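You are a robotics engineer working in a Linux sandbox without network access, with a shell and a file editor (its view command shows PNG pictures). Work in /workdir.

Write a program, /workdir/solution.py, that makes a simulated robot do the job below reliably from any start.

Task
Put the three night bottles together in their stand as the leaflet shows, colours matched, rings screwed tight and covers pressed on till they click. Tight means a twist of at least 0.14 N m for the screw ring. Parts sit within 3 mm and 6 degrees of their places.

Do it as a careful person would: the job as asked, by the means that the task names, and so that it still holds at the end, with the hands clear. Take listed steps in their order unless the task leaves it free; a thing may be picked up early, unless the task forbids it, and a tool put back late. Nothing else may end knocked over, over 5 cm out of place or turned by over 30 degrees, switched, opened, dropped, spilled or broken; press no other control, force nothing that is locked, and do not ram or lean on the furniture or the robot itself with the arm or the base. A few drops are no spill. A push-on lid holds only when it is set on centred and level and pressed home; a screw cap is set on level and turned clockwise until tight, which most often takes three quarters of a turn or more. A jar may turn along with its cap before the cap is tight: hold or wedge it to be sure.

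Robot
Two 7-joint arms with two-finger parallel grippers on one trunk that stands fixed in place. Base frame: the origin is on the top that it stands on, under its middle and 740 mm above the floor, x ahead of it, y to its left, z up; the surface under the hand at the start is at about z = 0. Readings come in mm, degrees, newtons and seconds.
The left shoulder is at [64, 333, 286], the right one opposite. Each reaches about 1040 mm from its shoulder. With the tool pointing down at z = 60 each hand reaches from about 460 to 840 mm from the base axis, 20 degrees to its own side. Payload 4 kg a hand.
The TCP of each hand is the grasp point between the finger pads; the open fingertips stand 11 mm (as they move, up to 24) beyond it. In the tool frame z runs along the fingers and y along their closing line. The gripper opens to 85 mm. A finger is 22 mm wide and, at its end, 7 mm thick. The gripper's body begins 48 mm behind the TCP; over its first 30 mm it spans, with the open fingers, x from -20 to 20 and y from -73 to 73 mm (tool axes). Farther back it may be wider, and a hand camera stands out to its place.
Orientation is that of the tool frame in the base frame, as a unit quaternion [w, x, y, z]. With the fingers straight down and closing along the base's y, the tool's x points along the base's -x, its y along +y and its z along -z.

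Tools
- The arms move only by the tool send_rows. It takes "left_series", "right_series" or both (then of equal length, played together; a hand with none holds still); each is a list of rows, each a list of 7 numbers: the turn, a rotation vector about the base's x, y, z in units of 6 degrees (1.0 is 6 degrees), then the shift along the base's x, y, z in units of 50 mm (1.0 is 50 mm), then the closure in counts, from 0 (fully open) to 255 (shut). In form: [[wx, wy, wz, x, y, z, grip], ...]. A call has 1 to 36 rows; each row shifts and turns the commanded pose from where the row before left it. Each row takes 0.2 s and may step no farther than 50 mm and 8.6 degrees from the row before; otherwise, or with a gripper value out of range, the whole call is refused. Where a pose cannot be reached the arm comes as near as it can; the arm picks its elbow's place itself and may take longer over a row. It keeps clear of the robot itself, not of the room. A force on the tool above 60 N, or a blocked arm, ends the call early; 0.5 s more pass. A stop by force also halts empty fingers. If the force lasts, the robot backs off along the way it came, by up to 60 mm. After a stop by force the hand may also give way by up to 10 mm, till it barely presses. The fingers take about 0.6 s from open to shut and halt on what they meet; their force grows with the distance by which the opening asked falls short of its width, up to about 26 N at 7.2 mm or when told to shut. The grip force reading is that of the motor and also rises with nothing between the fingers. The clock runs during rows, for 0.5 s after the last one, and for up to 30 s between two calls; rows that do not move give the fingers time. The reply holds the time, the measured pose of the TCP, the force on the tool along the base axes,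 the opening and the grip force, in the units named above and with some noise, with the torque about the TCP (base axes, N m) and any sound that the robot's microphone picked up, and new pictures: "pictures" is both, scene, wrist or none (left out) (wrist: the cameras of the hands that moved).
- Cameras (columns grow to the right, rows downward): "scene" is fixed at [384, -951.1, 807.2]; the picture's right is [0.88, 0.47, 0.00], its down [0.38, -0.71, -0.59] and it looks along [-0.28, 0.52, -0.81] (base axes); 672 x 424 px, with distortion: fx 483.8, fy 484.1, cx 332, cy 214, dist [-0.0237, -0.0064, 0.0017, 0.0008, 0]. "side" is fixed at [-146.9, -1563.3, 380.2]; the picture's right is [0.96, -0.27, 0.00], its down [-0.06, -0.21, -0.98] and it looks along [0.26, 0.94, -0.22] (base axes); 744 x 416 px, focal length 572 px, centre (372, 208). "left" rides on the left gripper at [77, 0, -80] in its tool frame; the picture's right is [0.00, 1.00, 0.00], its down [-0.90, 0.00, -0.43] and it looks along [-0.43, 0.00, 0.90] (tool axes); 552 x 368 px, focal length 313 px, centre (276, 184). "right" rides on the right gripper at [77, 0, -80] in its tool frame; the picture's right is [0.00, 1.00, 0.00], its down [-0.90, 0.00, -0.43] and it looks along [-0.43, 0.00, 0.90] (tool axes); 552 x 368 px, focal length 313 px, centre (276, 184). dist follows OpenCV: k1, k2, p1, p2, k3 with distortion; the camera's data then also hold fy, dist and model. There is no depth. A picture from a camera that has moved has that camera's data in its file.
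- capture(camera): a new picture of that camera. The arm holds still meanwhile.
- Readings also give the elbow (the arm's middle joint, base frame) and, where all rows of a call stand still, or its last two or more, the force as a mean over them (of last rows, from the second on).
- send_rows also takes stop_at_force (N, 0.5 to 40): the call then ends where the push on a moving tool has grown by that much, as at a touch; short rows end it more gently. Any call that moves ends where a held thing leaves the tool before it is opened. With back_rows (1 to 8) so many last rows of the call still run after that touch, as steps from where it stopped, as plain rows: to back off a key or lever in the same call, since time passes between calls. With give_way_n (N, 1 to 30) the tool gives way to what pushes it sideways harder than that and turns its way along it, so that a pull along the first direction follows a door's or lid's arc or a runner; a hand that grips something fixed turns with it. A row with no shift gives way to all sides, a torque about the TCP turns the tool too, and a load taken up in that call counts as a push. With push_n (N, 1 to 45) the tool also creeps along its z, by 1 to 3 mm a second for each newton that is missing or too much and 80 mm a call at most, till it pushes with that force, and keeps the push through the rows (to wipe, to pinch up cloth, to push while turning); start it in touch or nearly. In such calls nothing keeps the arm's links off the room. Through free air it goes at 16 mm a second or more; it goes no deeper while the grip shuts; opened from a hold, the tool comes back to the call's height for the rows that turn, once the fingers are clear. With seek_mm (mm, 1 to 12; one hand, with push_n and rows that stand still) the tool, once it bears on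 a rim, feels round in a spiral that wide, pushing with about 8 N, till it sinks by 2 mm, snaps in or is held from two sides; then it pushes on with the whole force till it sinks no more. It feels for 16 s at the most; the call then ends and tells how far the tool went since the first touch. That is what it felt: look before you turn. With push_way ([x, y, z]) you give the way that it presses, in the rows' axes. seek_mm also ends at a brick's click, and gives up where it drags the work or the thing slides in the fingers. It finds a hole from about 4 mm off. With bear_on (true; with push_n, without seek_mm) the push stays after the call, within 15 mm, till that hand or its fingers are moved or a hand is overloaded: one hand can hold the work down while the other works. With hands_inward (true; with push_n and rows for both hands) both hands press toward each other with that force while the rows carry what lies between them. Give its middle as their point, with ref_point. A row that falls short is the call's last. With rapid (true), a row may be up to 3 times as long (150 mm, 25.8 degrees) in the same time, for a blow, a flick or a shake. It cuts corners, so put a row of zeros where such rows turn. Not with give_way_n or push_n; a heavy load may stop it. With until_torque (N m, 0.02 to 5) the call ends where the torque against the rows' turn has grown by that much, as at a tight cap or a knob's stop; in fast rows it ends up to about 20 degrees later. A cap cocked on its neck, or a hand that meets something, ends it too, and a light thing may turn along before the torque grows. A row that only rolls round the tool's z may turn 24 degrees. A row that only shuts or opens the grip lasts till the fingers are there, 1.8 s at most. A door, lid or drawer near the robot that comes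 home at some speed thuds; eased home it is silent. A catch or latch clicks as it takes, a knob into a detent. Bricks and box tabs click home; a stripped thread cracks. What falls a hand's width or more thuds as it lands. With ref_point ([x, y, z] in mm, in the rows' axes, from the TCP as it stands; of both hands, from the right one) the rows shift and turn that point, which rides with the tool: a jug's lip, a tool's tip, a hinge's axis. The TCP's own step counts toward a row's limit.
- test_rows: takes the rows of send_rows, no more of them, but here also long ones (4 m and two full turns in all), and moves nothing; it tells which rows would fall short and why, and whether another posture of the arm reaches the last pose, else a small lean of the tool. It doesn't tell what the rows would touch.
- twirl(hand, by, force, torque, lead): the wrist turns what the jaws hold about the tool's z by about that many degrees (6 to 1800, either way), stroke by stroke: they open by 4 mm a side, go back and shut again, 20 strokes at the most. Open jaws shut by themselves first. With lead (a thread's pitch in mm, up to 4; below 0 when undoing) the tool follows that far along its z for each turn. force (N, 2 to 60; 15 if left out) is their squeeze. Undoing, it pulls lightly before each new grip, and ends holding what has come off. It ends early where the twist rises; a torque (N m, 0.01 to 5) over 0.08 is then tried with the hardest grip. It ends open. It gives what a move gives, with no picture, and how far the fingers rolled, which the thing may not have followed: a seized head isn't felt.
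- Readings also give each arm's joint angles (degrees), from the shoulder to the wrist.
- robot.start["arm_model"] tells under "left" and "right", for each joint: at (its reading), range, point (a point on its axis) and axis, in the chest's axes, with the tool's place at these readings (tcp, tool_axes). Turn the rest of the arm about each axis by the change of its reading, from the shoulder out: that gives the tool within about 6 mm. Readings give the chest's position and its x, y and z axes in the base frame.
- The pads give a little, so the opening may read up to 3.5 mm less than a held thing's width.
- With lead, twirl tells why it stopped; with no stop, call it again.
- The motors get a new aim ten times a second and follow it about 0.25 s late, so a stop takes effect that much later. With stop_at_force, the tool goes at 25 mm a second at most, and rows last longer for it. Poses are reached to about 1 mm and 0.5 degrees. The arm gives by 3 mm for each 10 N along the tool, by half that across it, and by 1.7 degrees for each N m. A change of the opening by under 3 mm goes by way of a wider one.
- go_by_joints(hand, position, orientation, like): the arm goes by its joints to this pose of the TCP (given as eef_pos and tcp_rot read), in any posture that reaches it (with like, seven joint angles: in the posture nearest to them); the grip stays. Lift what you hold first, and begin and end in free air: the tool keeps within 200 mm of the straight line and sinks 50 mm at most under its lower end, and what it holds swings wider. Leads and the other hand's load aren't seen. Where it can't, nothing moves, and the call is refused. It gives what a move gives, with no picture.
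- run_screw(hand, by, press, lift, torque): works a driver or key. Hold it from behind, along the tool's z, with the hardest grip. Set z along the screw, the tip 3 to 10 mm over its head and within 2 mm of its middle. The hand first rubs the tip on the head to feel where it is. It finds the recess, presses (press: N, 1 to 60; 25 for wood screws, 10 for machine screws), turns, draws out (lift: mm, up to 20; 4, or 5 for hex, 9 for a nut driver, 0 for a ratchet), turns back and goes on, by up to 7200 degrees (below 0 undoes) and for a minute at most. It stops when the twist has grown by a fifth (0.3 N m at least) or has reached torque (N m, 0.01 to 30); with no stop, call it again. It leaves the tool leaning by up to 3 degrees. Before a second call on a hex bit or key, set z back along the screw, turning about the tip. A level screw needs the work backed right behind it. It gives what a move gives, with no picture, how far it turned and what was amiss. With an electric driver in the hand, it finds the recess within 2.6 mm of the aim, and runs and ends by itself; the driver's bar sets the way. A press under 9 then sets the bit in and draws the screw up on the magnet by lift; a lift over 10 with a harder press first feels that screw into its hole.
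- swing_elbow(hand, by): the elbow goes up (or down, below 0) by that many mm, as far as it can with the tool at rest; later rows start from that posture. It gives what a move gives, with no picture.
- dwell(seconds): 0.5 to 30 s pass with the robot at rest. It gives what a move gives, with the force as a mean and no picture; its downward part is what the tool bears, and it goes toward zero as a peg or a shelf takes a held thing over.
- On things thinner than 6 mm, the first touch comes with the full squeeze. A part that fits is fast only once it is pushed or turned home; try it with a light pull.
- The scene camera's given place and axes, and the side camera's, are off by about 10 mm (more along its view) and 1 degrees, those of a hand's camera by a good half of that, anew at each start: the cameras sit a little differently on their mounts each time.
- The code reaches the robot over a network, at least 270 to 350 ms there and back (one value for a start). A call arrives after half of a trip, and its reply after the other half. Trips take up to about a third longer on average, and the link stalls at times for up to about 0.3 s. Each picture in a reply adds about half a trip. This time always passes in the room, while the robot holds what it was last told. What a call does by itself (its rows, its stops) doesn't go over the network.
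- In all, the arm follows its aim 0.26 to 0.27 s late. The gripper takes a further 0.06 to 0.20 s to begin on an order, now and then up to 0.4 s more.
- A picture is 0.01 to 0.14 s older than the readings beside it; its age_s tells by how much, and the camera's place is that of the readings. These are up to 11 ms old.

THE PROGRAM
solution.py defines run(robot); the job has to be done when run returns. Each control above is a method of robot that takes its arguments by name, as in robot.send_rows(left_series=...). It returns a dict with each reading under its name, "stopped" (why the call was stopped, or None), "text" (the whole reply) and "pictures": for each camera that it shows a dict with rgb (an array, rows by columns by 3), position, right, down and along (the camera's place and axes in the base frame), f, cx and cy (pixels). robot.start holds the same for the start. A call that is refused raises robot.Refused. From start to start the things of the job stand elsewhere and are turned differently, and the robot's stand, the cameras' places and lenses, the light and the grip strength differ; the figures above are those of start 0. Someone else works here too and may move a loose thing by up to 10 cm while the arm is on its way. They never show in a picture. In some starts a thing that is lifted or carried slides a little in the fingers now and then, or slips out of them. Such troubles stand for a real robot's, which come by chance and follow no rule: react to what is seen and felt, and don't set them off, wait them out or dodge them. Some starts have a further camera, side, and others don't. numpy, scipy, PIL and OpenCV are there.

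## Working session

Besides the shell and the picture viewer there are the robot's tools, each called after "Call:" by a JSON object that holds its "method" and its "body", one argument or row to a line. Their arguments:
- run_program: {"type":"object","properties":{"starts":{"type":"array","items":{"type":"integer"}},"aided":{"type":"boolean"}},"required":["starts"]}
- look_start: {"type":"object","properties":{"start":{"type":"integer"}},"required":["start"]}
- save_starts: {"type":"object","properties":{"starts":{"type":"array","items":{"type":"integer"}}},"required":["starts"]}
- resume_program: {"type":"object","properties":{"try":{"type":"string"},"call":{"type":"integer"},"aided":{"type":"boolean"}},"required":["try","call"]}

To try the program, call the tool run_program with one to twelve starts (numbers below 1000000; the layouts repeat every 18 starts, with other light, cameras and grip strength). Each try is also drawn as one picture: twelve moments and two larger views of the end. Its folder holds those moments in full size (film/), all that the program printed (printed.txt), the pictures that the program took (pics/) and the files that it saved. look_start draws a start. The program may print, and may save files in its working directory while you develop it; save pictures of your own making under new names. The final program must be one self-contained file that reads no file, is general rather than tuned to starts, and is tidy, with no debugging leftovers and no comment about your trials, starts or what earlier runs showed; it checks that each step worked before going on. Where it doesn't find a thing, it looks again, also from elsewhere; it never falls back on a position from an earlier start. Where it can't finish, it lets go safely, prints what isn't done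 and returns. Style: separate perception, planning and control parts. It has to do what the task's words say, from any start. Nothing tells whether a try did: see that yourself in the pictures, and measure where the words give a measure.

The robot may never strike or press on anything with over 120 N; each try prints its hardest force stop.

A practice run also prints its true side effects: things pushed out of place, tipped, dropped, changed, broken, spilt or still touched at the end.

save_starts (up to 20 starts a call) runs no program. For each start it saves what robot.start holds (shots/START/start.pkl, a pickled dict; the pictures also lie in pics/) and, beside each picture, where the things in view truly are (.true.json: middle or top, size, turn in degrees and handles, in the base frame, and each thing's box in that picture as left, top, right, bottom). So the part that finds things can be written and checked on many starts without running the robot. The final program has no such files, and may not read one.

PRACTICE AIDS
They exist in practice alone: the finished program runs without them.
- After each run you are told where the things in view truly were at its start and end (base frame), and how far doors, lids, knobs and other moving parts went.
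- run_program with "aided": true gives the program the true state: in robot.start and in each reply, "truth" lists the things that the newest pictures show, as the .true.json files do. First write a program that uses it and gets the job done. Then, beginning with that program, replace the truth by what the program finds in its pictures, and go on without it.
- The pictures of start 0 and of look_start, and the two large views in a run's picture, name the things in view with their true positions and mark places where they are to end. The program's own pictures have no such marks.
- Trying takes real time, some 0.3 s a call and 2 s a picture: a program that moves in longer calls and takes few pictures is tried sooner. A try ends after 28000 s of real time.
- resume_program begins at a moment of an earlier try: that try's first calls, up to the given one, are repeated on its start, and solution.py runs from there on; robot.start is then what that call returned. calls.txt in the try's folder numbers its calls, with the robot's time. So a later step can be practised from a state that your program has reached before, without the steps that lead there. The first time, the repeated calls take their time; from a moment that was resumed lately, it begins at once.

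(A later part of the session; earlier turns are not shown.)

View /workdir/view/a.png

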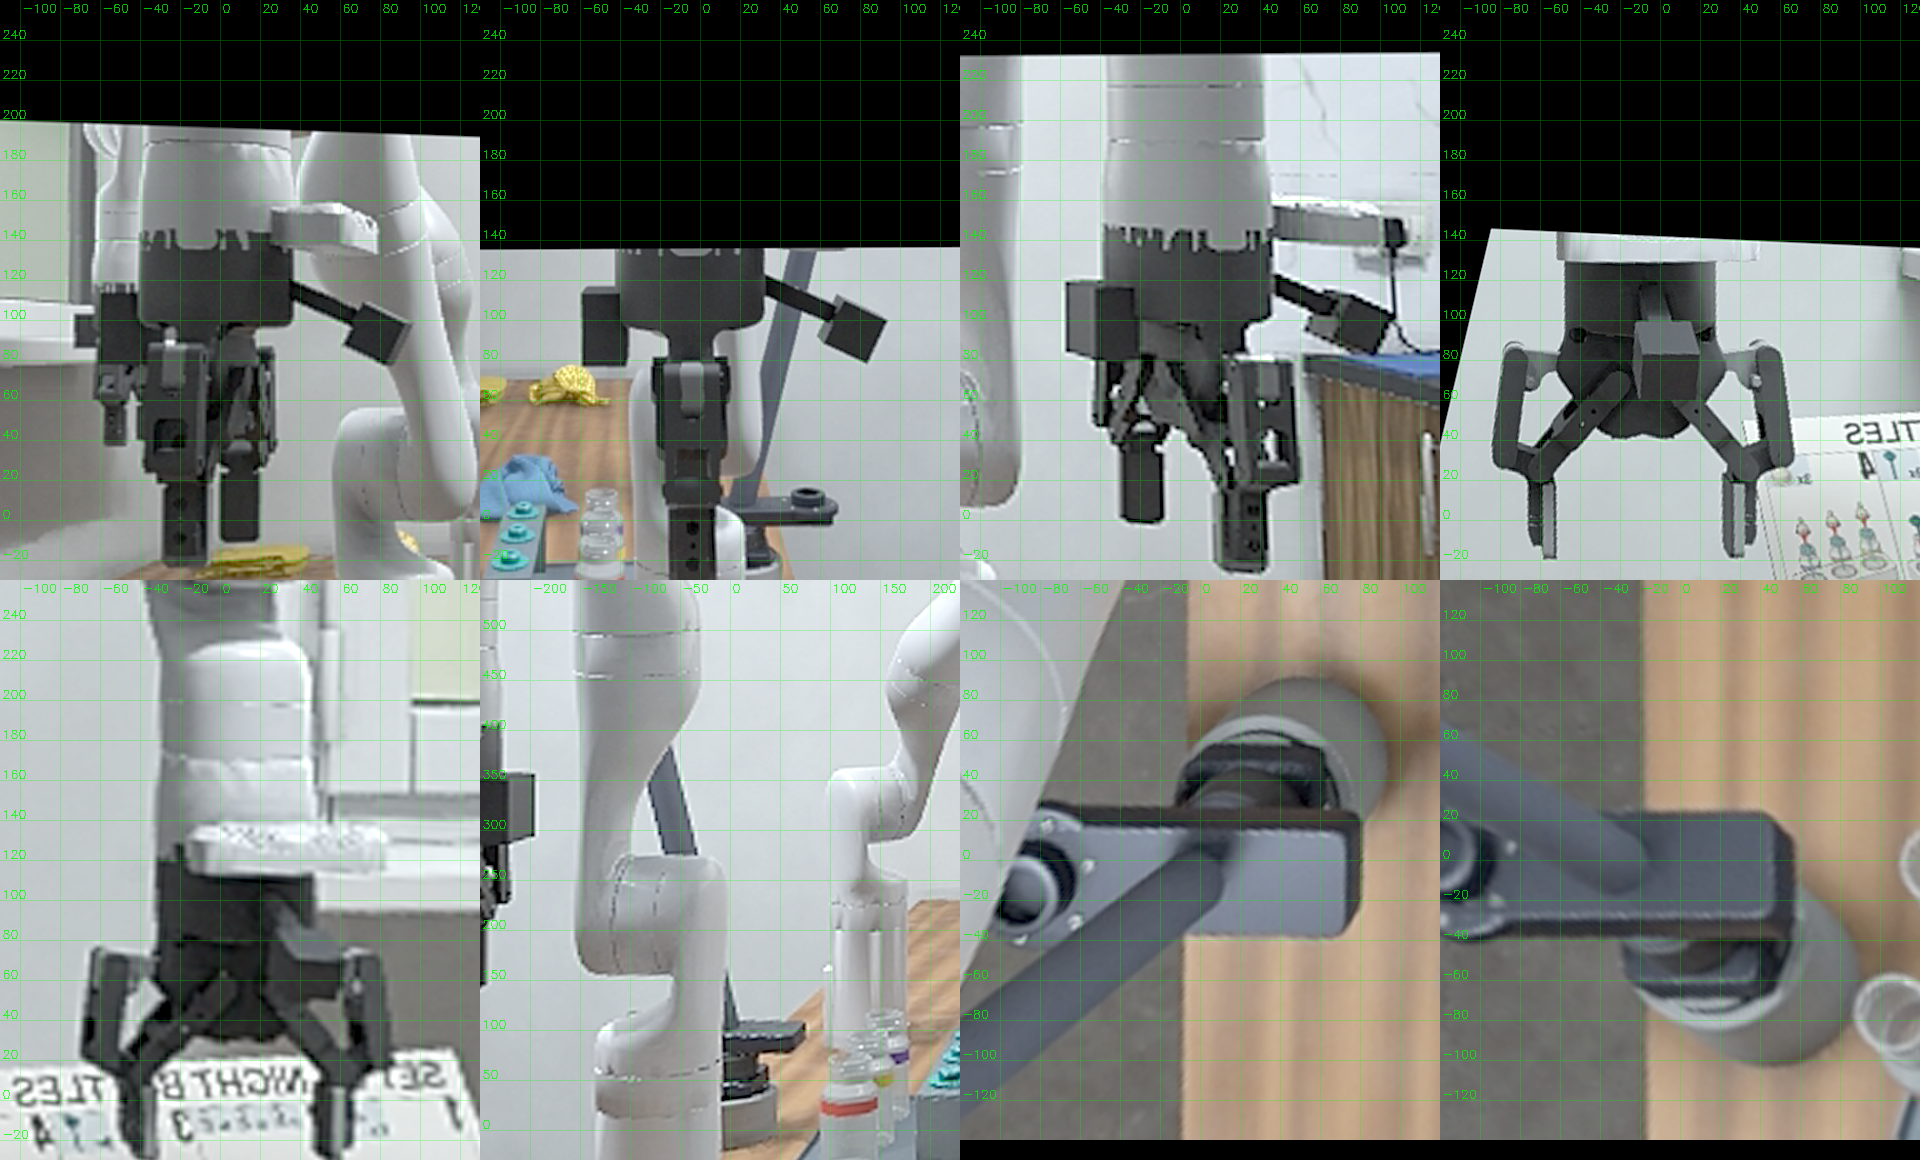

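View /workdir/view/b.png

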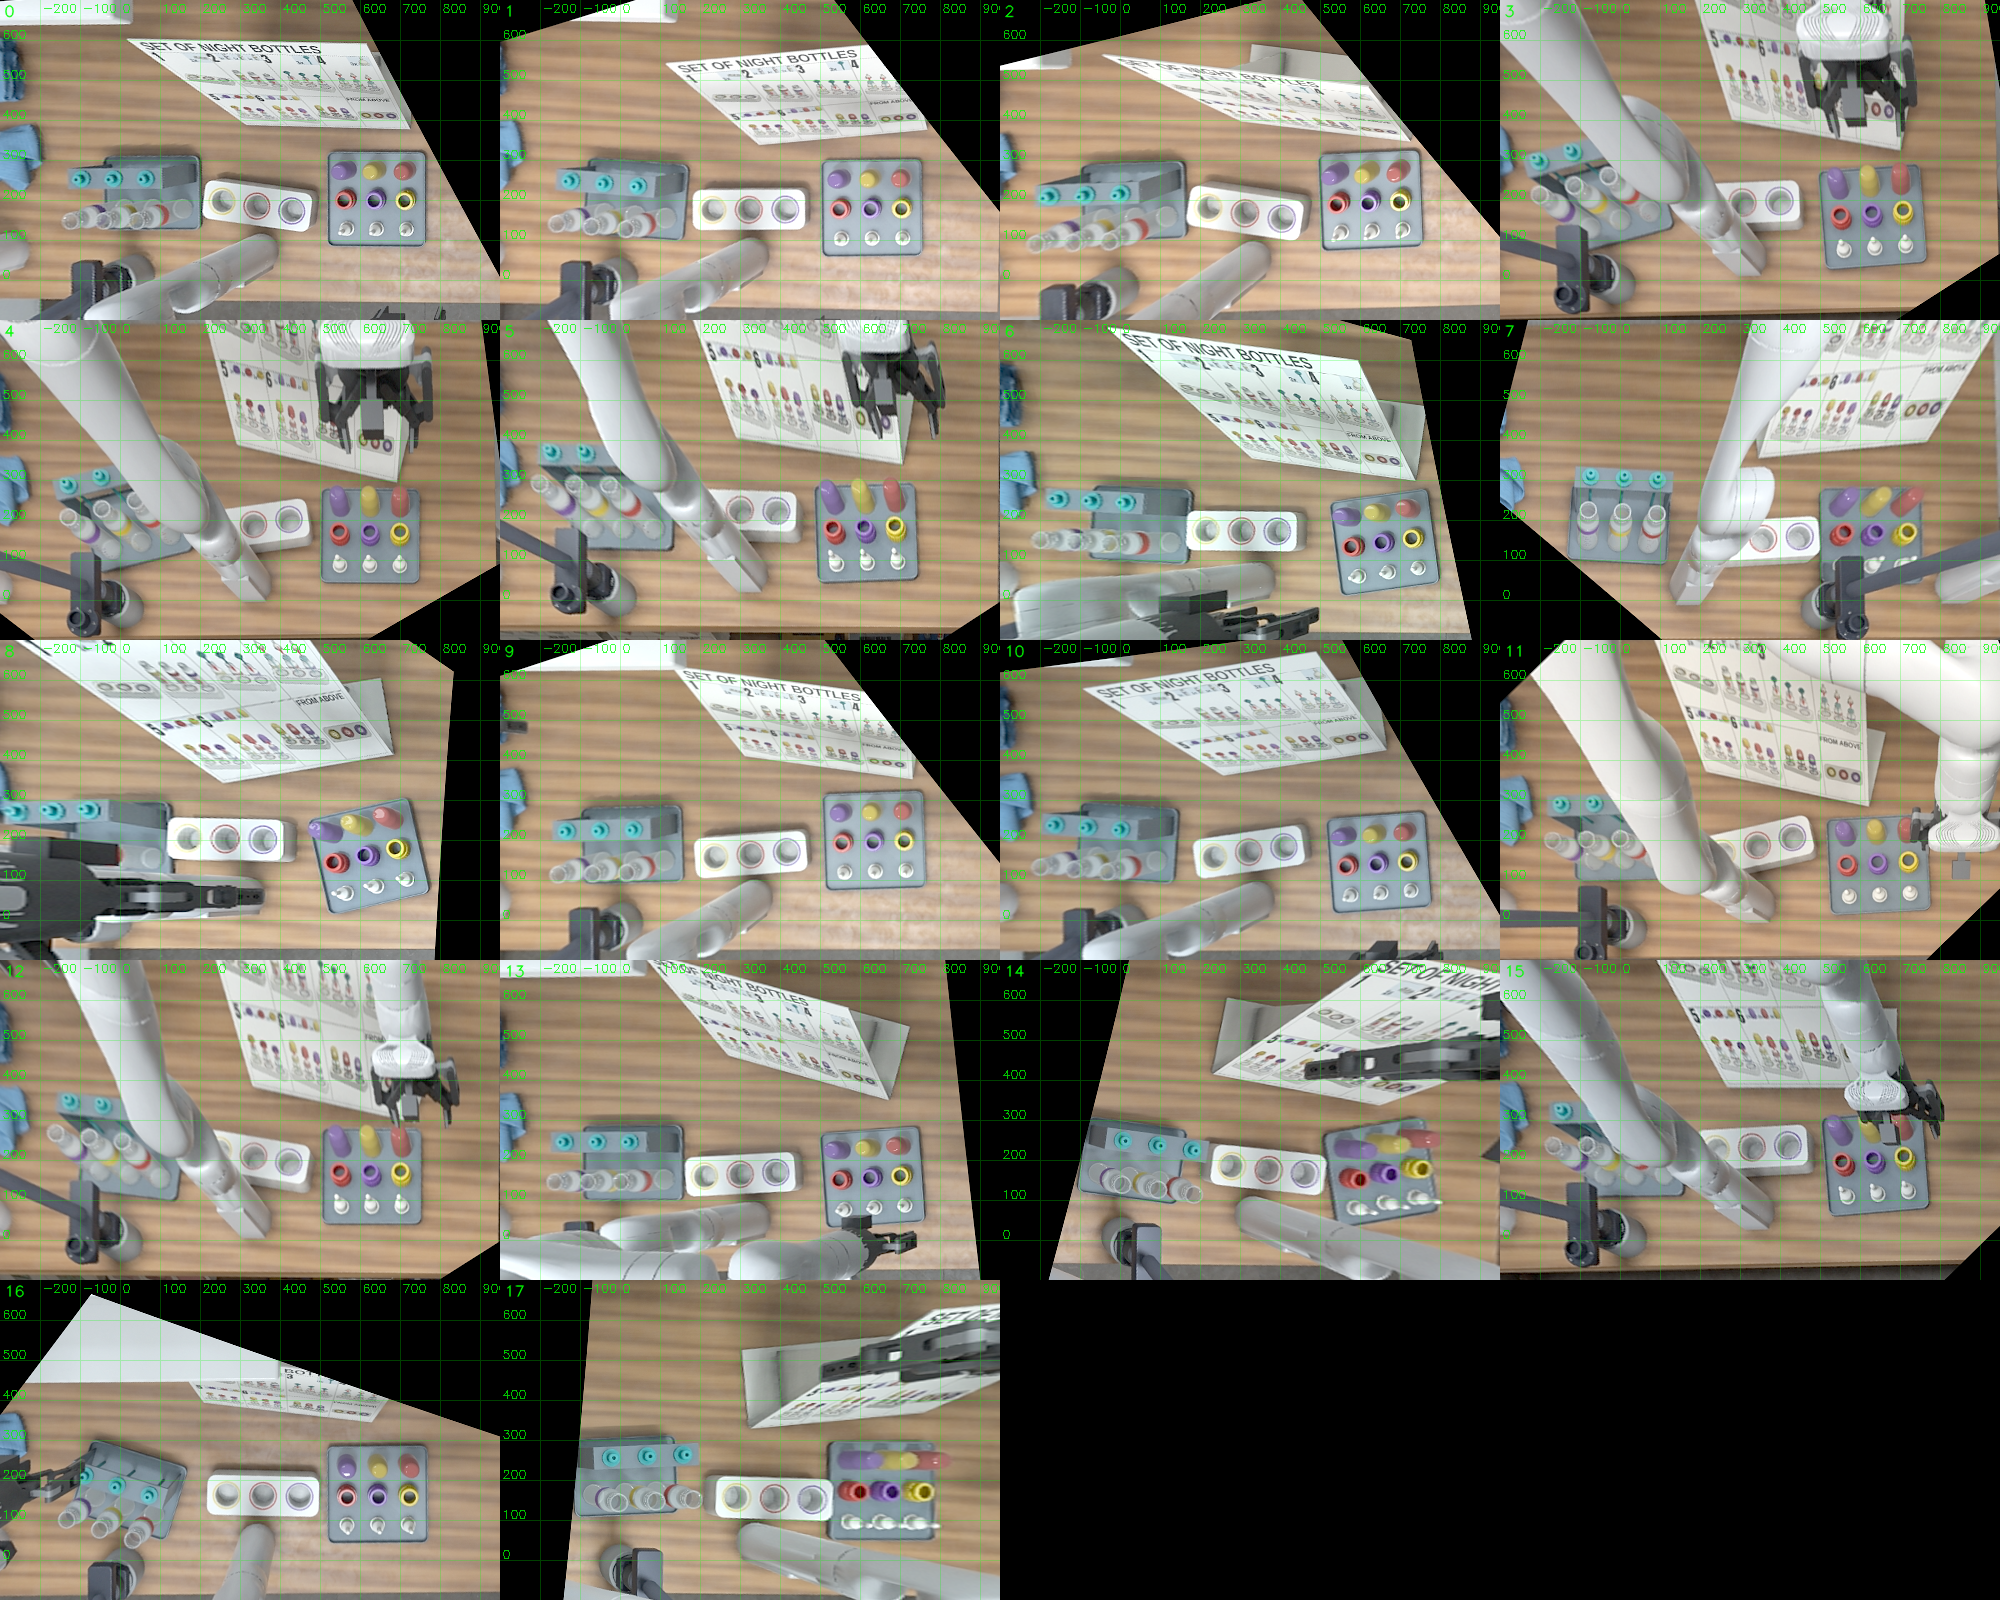

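```bash
cd /workdir; ls; ls runs; cat geo.py; cat kin.py; cat devlib.py; cat solution.py
```

```text
__pycache__
devlib.py
geo.py
kin.py
mont.py
pics
runs
shots
solution.py
start0
view
002_start16
003_start0
004_start0
005_start0
006_start0
007_start0
008_start0
009_start0
010_start0
011_start0
012_start0
import json,cv2,numpy as np
from scipy.spatial.transform import Rotation as Rot
def load(path):
    c=json.load(open(path.replace('.png','.json')));c['rgb']=cv2.imread(path)[...,::-1].copy();return c
def camRT(c,corr=None):
    R=np.array([c['right'],c['down'],c['along']],float);U,_,V=np.linalg.svd(R);R=U@V;p=np.array(c['position'],float)
    if corr is not None:
        p=p+R.T@corr[:3];R=Rot.from_rotvec(np.radians(corr[3:6])).as_matrix()@R
    return R,p
def proj(c,X,corr=None):
    R,p=camRT(c,corr);Y=(np.asarray(X)-p)@R.T
    return Y[...,:2]/Y[...,2:]*c['f']+[c['cx'],c['cy']]
def unproj(c,uv,z,corr=None):
    R,p=camRT(c,corr);uv=np.asarray(uv,float);d=np.concatenate([(uv-[c['cx'],c['cy']])/c['f'],np.ones(uv.shape[:-1]+(1,))],-1)@R
    return p+d*((z-p[2])/d[...,2:])
def rectify(c,centre,half=40,zr=(-5,60),s=10,corr=None):
    R,p=camRT(c,corr);u=np.array(centre[:2])-p[:2];u/=np.linalg.norm(u);t=np.array([u[1],-u[0],0])
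    a,z=np.meshgrid(np.arange(-half,half,1/s),np.arange(zr[1],zr[0],-1/s))
    X=np.array([centre[0],centre[1],0])+a[...,None]*t+z[...,None]*np.array([0,0,1])
    uv=proj(c,X,corr).astype(np.float32)-0.5
    im=cv2.remap(c['rgb'][...,::-1],uv[...,0],uv[...,1],cv2.INTER_CUBIC)
    im=np.clip((im/255.)**0.7*300,0,255).astype(np.uint8)
    for k in range(int(zr[0]//10+1)*10,zr[1],10):
        y=int((zr[1]-k)*s);cv2.line(im,(0,y),(25,y),(0,255,0));cv2.putText(im,str(k),(28,y+4),0,.45,(0,255,0))
    for k in range(-half+10,half,10): cv2.line(im,(int((k+half)*s),0),(int((k+half)*s),15),(0,255,0))
    return im
def projd(c,X):
    R,p=camRT(c);Y=(np.asarray(X,float)-p)@R.T;x=Y[...,0]/Y[...,2];y=Y[...,1]/Y[...,2]
    k1,k2,p1,p2,k3=c.get('dist',[0]*5);r2=x*x+y*y;s=1+k1*r2+k2*r2*r2+k3*r2**3
    xd=x*s+2*p1*x*y+p2*(r2+2*x*x);yd=y*s+p1*(r2+2*y*y)+2*p2*x*y
    return np.stack([xd*c['f']+c['cx'],yd*c.get('fy',c['f'])+c['cy']],-1)
def plane_view(c,o,a,b,ar,br,s,tick=50):
    A,B=np.meshgrid(np.arange(ar[0],ar[1],1/s),np.arange(br[1],br[0],-1/s))
    X=np.array(o)+A[...,None]*np.array(a)+B[...,None]*np.array(b)
    uv=projd(c,X).astype(np.float32)-.5
    im=cv2.remap(c['rgb'][...,::-1],uv[...,0],uv[...,1],cv2.INTER_CUBIC)
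    im=np.clip((im/255.)**0.6*270,0,255).astype(np.uint8);ov=im.copy()
    for k in range(-2000,2000,tick):
        if br[0]<k<br[1]: y=int((br[1]-k)*s);cv2.line(ov,(0,y),(im.shape[1],y),(0,255,0));cv2.putText(im,str(k),(2,y-2),0,.4,(0,255,0))
        if ar[0]<k<ar[1]: x=int((k-ar[0])*s);cv2.line(ov,(x,0),(x,im.shape[0]),(0,255,0));cv2.putText(im,str(k),(x+2,12),0,.4,(0,255,0))
    return cv2.addWeighted(im,.75,ov,.25,0)
import numpy as np,pickle
from scipy.spatial.transform import Rotation as Rot
def rot(axis,deg):
    a=np.asarray(axis,float);a=a/np.linalg.norm(a);t=np.radians(deg)
    K=np.array([[0,-a[2],a[1]],[a[2],0,-a[0]],[-a[1],a[0],0]])
    return np.eye(3)+np.sin(t)*K+(1-np.cos(t))*K@K
class Model:
    def __init__(s,start,side):
        m=start['arm_model'][side]
        s.at=np.array(m['at']);s.rng=np.array(m['range']);c=np.array(start['chest position']);A=np.array(start['chest axes']).T
        s.P=np.array(m['point'])@A.T+c;s.A=np.array(m['axis'])@A.T;s.tcp=A@np.array(m['tcp'])+c;s.R=A@np.array(m['tool_axes']).T
    def fk(s,q):
        R=np.eye(3);t=np.zeros(3);P=[];A=[]
        for i in range(7):
            p=R@s.P[i]+t;a=R@s.A[i];P.append(p);A.append(a)
            Q=rot(a,q[i]-s.at[i]);R=Q@R;t=Q@(t-p)+p
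        return R@s.tcp+t,R@s.R,np.array(P),np.array(A)
    def ik(s,p,R,q0,it=100):
        q=np.array(q0,float)
        for k in range(it):
            x,Q,P,A=s.fk(q)
            e=np.r_[p-x,200*Rot.from_matrix(R@Q.T).as_rotvec()]
            if np.linalg.norm(e)<0.05:break
            J=np.vstack([np.cross(A,x-P).T,200*A.T])
            free=np.ones(7,bool)
            for _ in range(3):
                Jf=J*free
                d=np.degrees(Jf.T@np.linalg.solve(Jf@Jf.T+25*np.eye(6),e))
                bad=((q<=s.rng[:,0]+1e-6)&(d<0))|((q>=s.rng[:,1]-1e-6)&(d>0))
                if not bad.any():break
                free&=~bad
            d*=min(1,15/np.abs(d).max())
            q=np.clip(q+d,s.rng[:,0],s.rng[:,1])
        return q,np.linalg.norm(e)
if __name__=='__main__':
    np.set_printoptions(precision=1,suppress=True,linewidth=150)
    st=pickle.load(open('shots/0/start.pkl','rb'))
    for side in('left','right'):
        m=Model(st,side);x,R,P,A=m.fk(np.zeros(7));print(side,x,R,P,A,sep='\n')
    m=Model(st,'right')
    D=np.diag([-1.,1,-1])
    for z in (60,90,110,130,160,200):
      for r in (110,125,150,180,200,220):
        for tilt in range(0,50,2):
            R=rot([0,1,0],tilt)@D@rot([0,0,1],180)
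            q,e=m.ik(np.array([60+r,-330,z]),R,[0,0,0,130,0,50,0])
            if e<0.5:print(z,r,tilt,q);break
import numpy as np
from scipy.spatial.transform import Rotation as Rot
np.set_printoptions(precision=2,suppress=True,linewidth=170)
def frame(az,tilt):
    a,t=np.radians(az),np.radians(tilt)
    u=np.array([np.cos(a),np.sin(a),0]);k=np.array([0,0,1.])
    z=-(np.sin(t)*u+np.cos(t)*k);x=np.cos(t)*u-np.sin(t)*k
    return np.column_stack([x,np.cross(z,x),z])
def qmat(q): return Rot.from_quat([q[1],q[2],q[3],q[0]]).as_matrix()
def aztilt(R):
    y=R[:,1];az=np.degrees(np.arctan2(y[0],-y[1]));u=np.array([np.cos(np.radians(az)),np.sin(np.radians(az)),0])
    return az,np.degrees(np.arctan2(-R[:,2]@u,-R[2,2]))
class Arm:
    def __init__(s,robot,side,grip=0):
        s.robot=robot;s.side=side;s.grip=grip;s.take(robot.start)
    def take(s,r):
        s.r=r;k=s.side
        s.p=np.array(r[k+'_eef_pos']);s.R=qmat(r[k+'_tcp_rot']);s.q=np.array(r[k+'_joint angles']);s.F=np.array(r[k+'_wrist_force']);s.T=np.array(r[k+'_ft_torque']);s.w=r[k+'_width']
        return r
    def show(s,tag=''):
        print(f"[{s.r['time']:.1f}] {s.side} {tag} p={s.p} azt={np.array(aztilt(s.R))} q={s.q} F={s.F} T={s.T} w={s.w} gf={s.r[s.side+'_grip_force']} stop={s.r['stopped']}")
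        ex=[l for l in s.r['text'].split('\n') if not l.startswith(('left_','right_','time:','chest','pictures','stopped in')) and 'joints allow' not in l]
        if ex: print('     ',' | '.join(ex))
    def rows_to(s,way,step=40,turn=8,grip=None):
        g=s.grip if grip is None else grip
        rows=[];p,R=s.p,s.R
        for p1,R1 in way:
            p1=np.array(p1,float);w=Rot.from_matrix(R1@R.T).as_rotvec(degrees=True);d=p1-p
            n=max(1,int(np.ceil(max(np.linalg.norm(d)/step,np.linalg.norm(w)/turn))))
            rows+=[[*(w/n/6),*(d/n/50),g]]*n;p,R=p1,R1
        return [[float(x) for x in r] for r in rows]
    def send(s,rows,tag='',**kw):
        for i in range(0,len(rows),36):
            k=dict(kw)
            if i+36<len(rows):k.pop('pictures',None)
            s.take(s.robot.send_rows(**{s.side+'_series':rows[i:i+36]},**k))
            if s.r['stopped']:break
        s.grip=rows[-1][6];s.show(tag);return s.r
    def go(s,*way,step=40,turn=8,tag='',**kw):
        return s.send(s.rows_to([(w[0],frame(w[1],w[2])) for w in way],step,turn),tag,**kw)
    def shift(s,d,step=40,tag='',**kw):
        return s.send(s.rows_to([(s.p+np.array(d),s.R)],step),tag,**kw)
    def close(s,g,tag='grip',**kw):
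        return s.send([[0,0,0,0,0,0,g]],tag,**kw)
    def cam(s,pos,az,tilt):
        R=frame(az,tilt);return (np.array(pos)-R@[77,0,-80],az,tilt)

def tipL(w): return np.interp(w,[0,18,35,52,68,85],[24,23.5,22,19.3,15.4,11])
def counts(w): return float(np.clip((85.3-w)/85.3*253,0,255))
def uvec(az): return np.array([np.cos(np.radians(az)),np.sin(np.radians(az)),0])
def tcp_for(axis_xy,zlow,az,tilt,w,inset):
    """TCP such that the low finger corner is at zlow and `inset` mm outboard of the axis"""
    R=frame(az,tilt);corner=np.array([axis_xy[0],axis_xy[1],zlow])+inset*uvec(az)
    return corner-R@[11,0,tipL(w)]
def settle(A,p,R,tol=0.6,n=4):
    for i in range(n):
        if np.linalg.norm(A.p-p)<tol:break
        A.send(A.rows_to([(p,R)]),'settle')
def arc(A,p,az,tilt,base,zsafe=240,**kw):
    p=np.array(p,float);a0,t0=aztilt(A.R);b=np.array(base)
    d0=A.p[:2]-b;d1=p[:2]-b;th0=np.degrees(np.arctan2(d0[1],d0[0]));th1=np.degrees(np.arctan2(d1[1],d1[0]));r0=np.linalg.norm(d0);r1=np.linalg.norm(d1)
    w=lambda a:(a+180)%360-180
    rel0=w(a0-th0);rel1=w(az-th1)
    way=[((A.p[0],A.p[1],max(zsafe,A.p[2])),a0,t0)]
    n=max(1,int(abs(th1-th0)/15)+1)
    for s in np.arange(1,n+1)/n:
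        th=th0+s*(th1-th0);r=r0+s*(r1-r0)
        way.append(((*(b+r*uvec(th)[:2]),zsafe),th+rel0+s*(rel1-rel0),t0+s*(tilt-t0)))
    way.append((p,az,tilt))
    return A.go(*way,**kw)
def truth(r,name=None):
    for t in r.get('truth',[]):
        if name is None or any(n in t['name'] for n in name.split('|')): print('      T',t['name'],t['centre'],t['yaw'],t['tilt'],t['foot_top_z'])

from kin import Model
def posture(M,p,R,q3=0):
    w=np.array(p)-309.6*R[:,2];b=M.P[0]
    th=np.degrees(np.arctan2(w[1]-b[1],w[0]-b[0]));sg=np.sign(M.A[0][2])
    best=None
    for q5,q7 in((0,0),(0,90),(0,-90),(0,170),(0,-170)):
        q=np.array([sg*th,20,q3,110,q5,60,q7.__float__()])
        rng=M.rng.copy();M.rng=rng.copy();M.rng[2]=[q3,q3]
        q,e=M.ik(np.array(p),R,q);M.rng=rng
        if e<0.5 and q[5]>0:return q
    print('no posture',p,q,e);return q
def jump(A,p,az,tilt,tag='jump'):
    if not hasattr(A,'M'):A.M=Model(A.robot.start,A.side)
    R=frame(az,tilt);q=posture(A.M,p,R);x,y,z,w=Rot.from_matrix(R).as_quat()
    A.take(A.robot.go_by_joints(hand=A.side,position=[float(v) for v in p],orientation=[w,x,y,z],like=[float(v) for v in q]))
    A.show(tag+f' want {np.array(p)} {q}');return A.r

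def near(r,name,p):
    t=[t for t in r.get('truth',[]) if name in t['name'] and 'tray' not in t['name'] and np.linalg.norm(np.array(t['centre'][:2])-p[:2])<40]
    print('      T',' ; '.join(f"{t['name'].split()[-1]} {t['centre']} y{t['yaw']:.0f} t{t['tilt']} {t['foot_top_z']}" for t in t))
def spin_rows(A,c,deg,dz=0,step=6):
    n=int(np.ceil(abs(deg)/step));way=[]
    for k in range(1,n+1):
        Q=Rot.from_rotvec([0,0,deg*k/n],degrees=True).as_matrix();cc=np.array([c[0],c[1],A.p[2]])
        way.append((cc+Q@(A.p-cc)+[0,0,dz*k/n],Q@A.R))
    return A.rows_to(way,turn=8.5)
def axis_torque(A,c):
    r=(A.p-np.array([c[0],c[1],A.p[2]]))/1000
    return (A.T+np.cross(r,A.F))[2]
import sys,os,pickle
sys.path.insert(0,'/workdir')
from devlib import *
def run(robot):
    R=Arm(robot,'right',255);c=(185,-344)
    still=lambda n:[[0,0,0,0,0,0,R.grip]]*n
    R.close(counts(64));R.shift((0,0,110),pictures='wrist')
    src=(271.5,-708);az=-70;tilt=25;w=48;zlow=18
    p=tcp_for(src,zlow,az,tilt,w,6)
    jump(R,[p[0],p[1],250],az,tilt)
    R.go((p+[0,0,50],az,tilt),pictures='wrist',tag='above')
    R.go((p,az,tilt),step=15);settle(R,p,frame(az,tilt),1,2)
    R.close(255,pictures='wrist');near(R.r,'',R.p)
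    off=R.R.T@(np.array([*src,4])-R.p)
    R.go(([p[0],p[1],250],az,tilt),step=25,pictures='wrist',tag='lifted');near(R.r,'',R.p)
    az=-6;p=np.array([*c,113.5])-frame(az,tilt)@off
    jump(R,[p[0],p[1],250],az,tilt)
    R.go((p+[0,0,20],az,tilt),step=15,stop_at_force=4,pictures='wrist');settle(R,p+[0,0,20],frame(az,tilt),1,2)
    R.go((p+[0,0,-3],az,tilt),step=3,stop_at_force=4,pictures='wrist',tag='down');near(R.r,'',R.p);print('   rel',R.p-p)
    for push in (6,10,14,18,22,26,30,35):
        R.send(still(6),f'push {push}',push_n=push,push_way=[0,0,-1],pictures='wrist');near(R.r,'',R.p);print('   rel',R.p-p)
    print(R.r.keys())
```

```bash
cd /workdir; ls shots/0 shots/0/pics; cat shots/0/pics/000_scene.true.json | head -c 6000; echo; cat shots/0/pics/000_right.json; cat mont.py
```

```text
shots/0:
pics
start.pkl

shots/0/pics:
000_left.json
000_left.png
000_left.true.json
000_right.json
000_right.png
000_right.true.json
000_scene.json
000_scene.png
000_scene.true.json
000_side.json
000_side.png
000_side.true.json
{"time_s": 0.0, "things": [{"name": "bottle stand", "centre": [185.0, -344.0, 16.0], "size": [270.0, 96.0, 32.0], "yaw": -98.0, "tilt": 0, "foot_top_z": [0.0, 32.0], "box": [333, 154, 433, 258]}, {"name": "night bottle", "centre": [170.0, -54.0, 57.0], "size": [52.0, 52.0, 105.0], "yaw": -90.0, "tilt": 0, "foot_top_z": [4.0, 109.0], "box": [417, 83, 443, 129]}, {"name": "vent tube", "centre": [261.0, 23.0, 55.0], "size": [38.0, 38.0, 87.0], "yaw": -90.0, "tilt": 0, "foot_top_z": [11.0, 98.0], "box": [472, 83, 488, 95]}, {"name": "silicone teat", "centre": [122.0, -556.0, 23.0], "size": [37.0, 35.0, 38.0], "yaw": -90.0, "tilt": 0, "foot_top_z": [4.0, 42.0], "box": [300, 257, 319, 277]}, {"name": "night bottle", "centre": [170.0, -130.0, 57.0], "size": [52.0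, 52.0, 105.0], "yaw": -90.0, "tilt": 0, "foot_top_z": [4.0, 109.0], "box": [404, 102, 431, 149]}, {"name": "vent tube", "centre": [262.0, -53.0, 55.0], "size": [38.0, 38.0, 87.0], "yaw": -90.0, "tilt": 0, "foot_top_z": [11.0, 98.0], "box": [462, 101, 479, 114]}, {"name": "silicone teat", "centre": [122.0, -632.0, 23.0], "size": [37.0, 35.0, 38.0], "yaw": -90.0, "tilt": 0, "foot_top_z": [4.0, 42.0], "box": [280, 289, 299, 310]}, {"name": "night bottle", "centre": [169.0, 22.0, 57.0], "size": [52.0, 52.0, 105.0], "yaw": -90.0, "tilt": 0, "foot_top_z": [4.0, 109.0], "box": [428, 65, 453, 111]}, {"name": "vent tube", "centre": [262.0, -129.0, 55.0], "size": [38.0, 38.0, 87.0], "yaw": -90.0, "tilt": 0, "foot_top_z": [11.0, 98.0], "box": [451, 122, 468, 134]}, {"name": "silicone teat", "centre": [121.0, -708.0, 23.0], "size": [37.0, 35.0, 38.0], "yaw": -90.0, "tilt": 0, "foot_top_z": [4.0, 42.0], "box": [256, 324, 277, 345]}, {"name": "screw ring", "centre": [196.0, -708.0, 14.0], "size": [49.0, 49.0, 20.0], "yaw": 90.0, "tilt": 0, "foot_top_z": [4.0, 25.0], "box": [289, 338, 318, 368]}, {"name": "teat cover", "centre": [272.0, -632.0, 28.0], "size": [50.0, 50.0, 47.0], "yaw": 90.0, "tilt": 0, "foot_top_z": [4.0, 51.0], "box": [348, 317, 376, 351]}, {"name": "screw ring", "centre": [197.0, -556.0, 14.0], "size": [49.0, 49.0, 20.0], "yaw": 90.0, "tilt": 0, "foot_top_z": [4.0, 25.0], "box": [330, 271, 357, 297]}, {"name": "teat cover", "centre": [271.0, -708.0, 28.0], "size": [50.0, 50.0, 47.0], "yaw": 90.0, "tilt": 0, "foot_top_z": [4.0, 51.0], "box": [327, 355, 356, 390]}, {"name": "screw ring", "centre": [197.0, -632.0, 14.0], "size": [49.0, 49.0, 20.0], "yaw": 90.0, "tilt": 0, "foot_top_z": [4.0, 25.0], "box": [310, 303, 339, 332]}, {"name": "teat cover", "centre": [272.0,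 -556.0, 28.0], "size": [50.0, 50.0, 47.0], "yaw": 90.0, "tilt": 0, "foot_top_z": [4.0, 51.0], "box": [367, 282, 394, 315]}]}
{"position": [-5.0, -805.8, 367.8], "right": [-0.0011, 1.0, -0.0003], "down": [0.9025, 0.0011, 0.4307], "along": [0.4307, 0.0003, -0.9025], "f": 312.8, "cx": 276.0, "cy": 184.0, "age_s": 0.029}import sys,cv2,numpy as np
def mont(ims,cols,scale=1.0,labels=None):
    ims=[cv2.resize(i,None,fx=scale,fy=scale,interpolation=cv2.INTER_CUBIC if scale>1 else cv2.INTER_AREA) for i in ims]
    h=max(i.shape[0] for i in ims);w=max(i.shape[1] for i in ims)
    rows=(len(ims)+cols-1)//cols
    o=np.zeros((rows*h,cols*w,3),np.uint8)
    for k,i in enumerate(ims):
        r,c=divmod(k,cols);o[r*h:r*h+i.shape[0],c*w:c*w+i.shape[1]]=i
        if labels: cv2.putText(o,str(labels[k]),(c*w+4,r*h+16),0,0.5,(0,255,0),1,cv2.LINE_AA)
    return o
if __name__=='__main__':
    out,cols,scale=sys.argv[1],int(sys.argv[2]),float(sys.argv[3])
    cv2.imwrite(out,mont([cv2.imread(f) for f in sys.argv[4:]],cols,scale,[f[-28:] for f in sys.argv[4:]]))
```

View /workdir/start0/pics/000_scene.png

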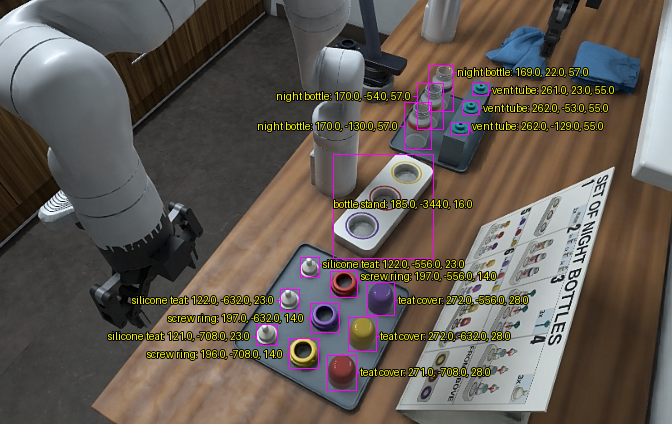

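View /workdir/runs/006_start0/film.png

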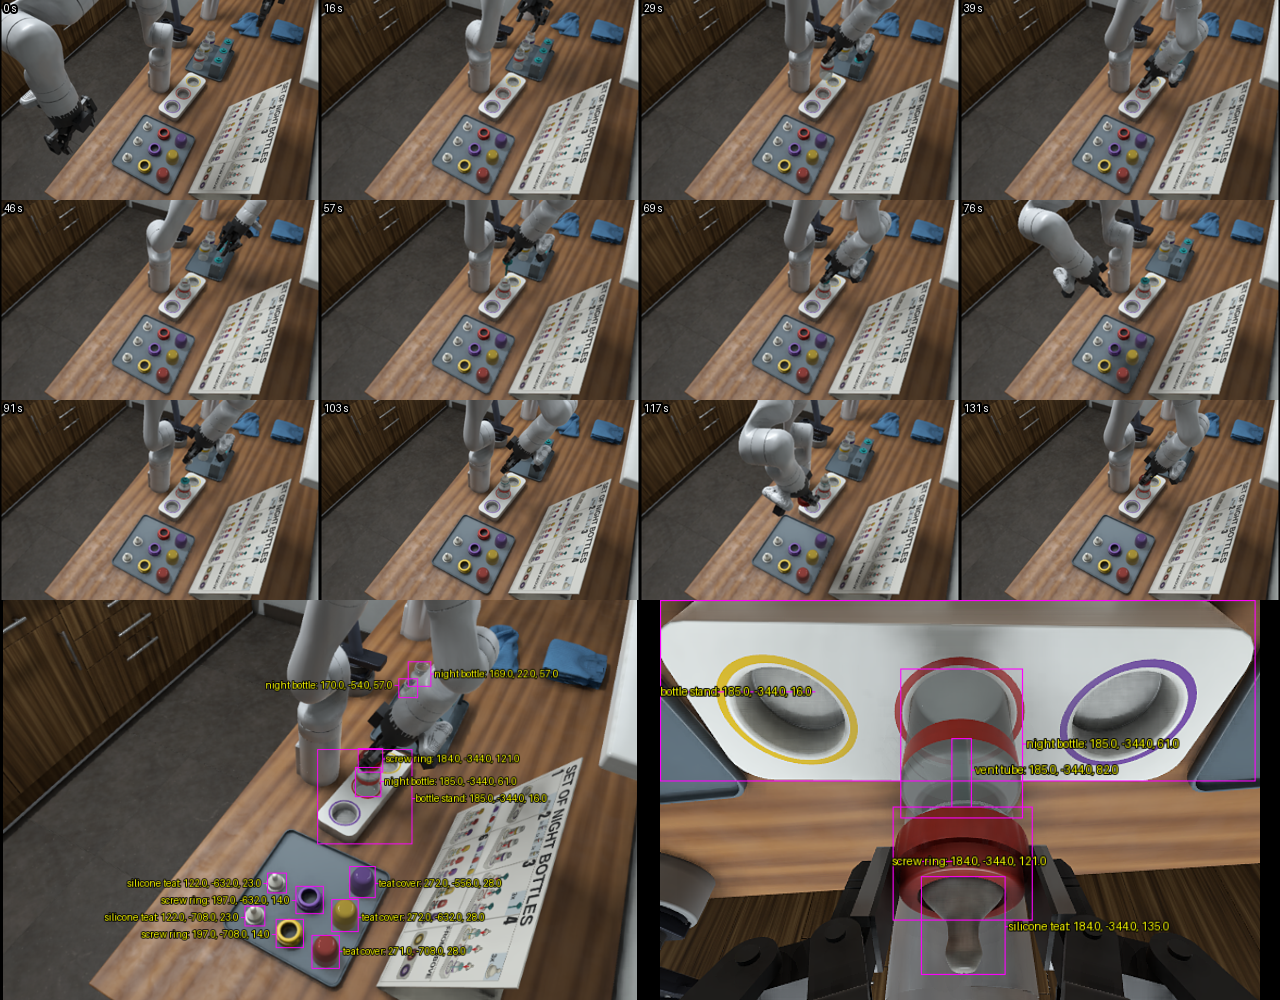

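```bash
cd /workdir; ls runs/006_start0/pics/*.png | wc -l; ls runs/006_start0/pics/ | grep png | tr '\n' ' '; python3 mont.py view/a.png 4 0.8 $(ls runs/006_start0/pics/*_right.png | head -16); python3 mont.py view/b.png 4 0.8 $(ls runs/006_start0/pics/*_right.png | tail -n +17 | head -16); head -30 runs/006_start0/calls.txt | cut -c1-200
```

```text
33
000_left.png 000_right.png 000_scene.png 000_side.png 005_right.png 008_right.png 010_right.png 013_right.png 017_right.png 018_right.png 020_right.png 020_scene.png 023_right.png 028_right.png 030_right.png 033_right.png 038_right.png 039_right.png 041_right.png 041_scene.png 045_right.png 050_right.png 051_right.png 054_right.png 058_right.png 059_right.png 060_right.png 060_scene.png 063_right.png 067_right.png 068_right.png 071_right.png 076_right.png 1 8.9 s go_by_joints
2 16.1 s go_by_joints
3 17.5 s send_rows
4 19.3 s send_rows
5 20.3 s send_rows
6 22.3 s send_rows
7 24.4 s send_rows
8 28.6 s go_by_joints
9 29.6 s send_rows
10 32.9 s send_rows
11 34.0 s send_rows
12 37.6 s send_rows
13 39.0 s send_rows
14 40.4 s send_rows
15 41.9 s send_rows
16 44.8 s go_by_joints
17 46.2 s send_rows
18 47.8 s send_rows
19 48.8 s send_rows
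20 49.8 s send_rows
21 51.3 s send_rows
22 53.4 s send_rows
23 56.9 s go_by_joints
24 57.9 s send_rows
25 61.3 s send_rows
26 62.4 s send_rows
27 63.4 s send_rows
28 67.1 s send_rows
29 68.7 s send_rows
30 70.0 s send_rows
```

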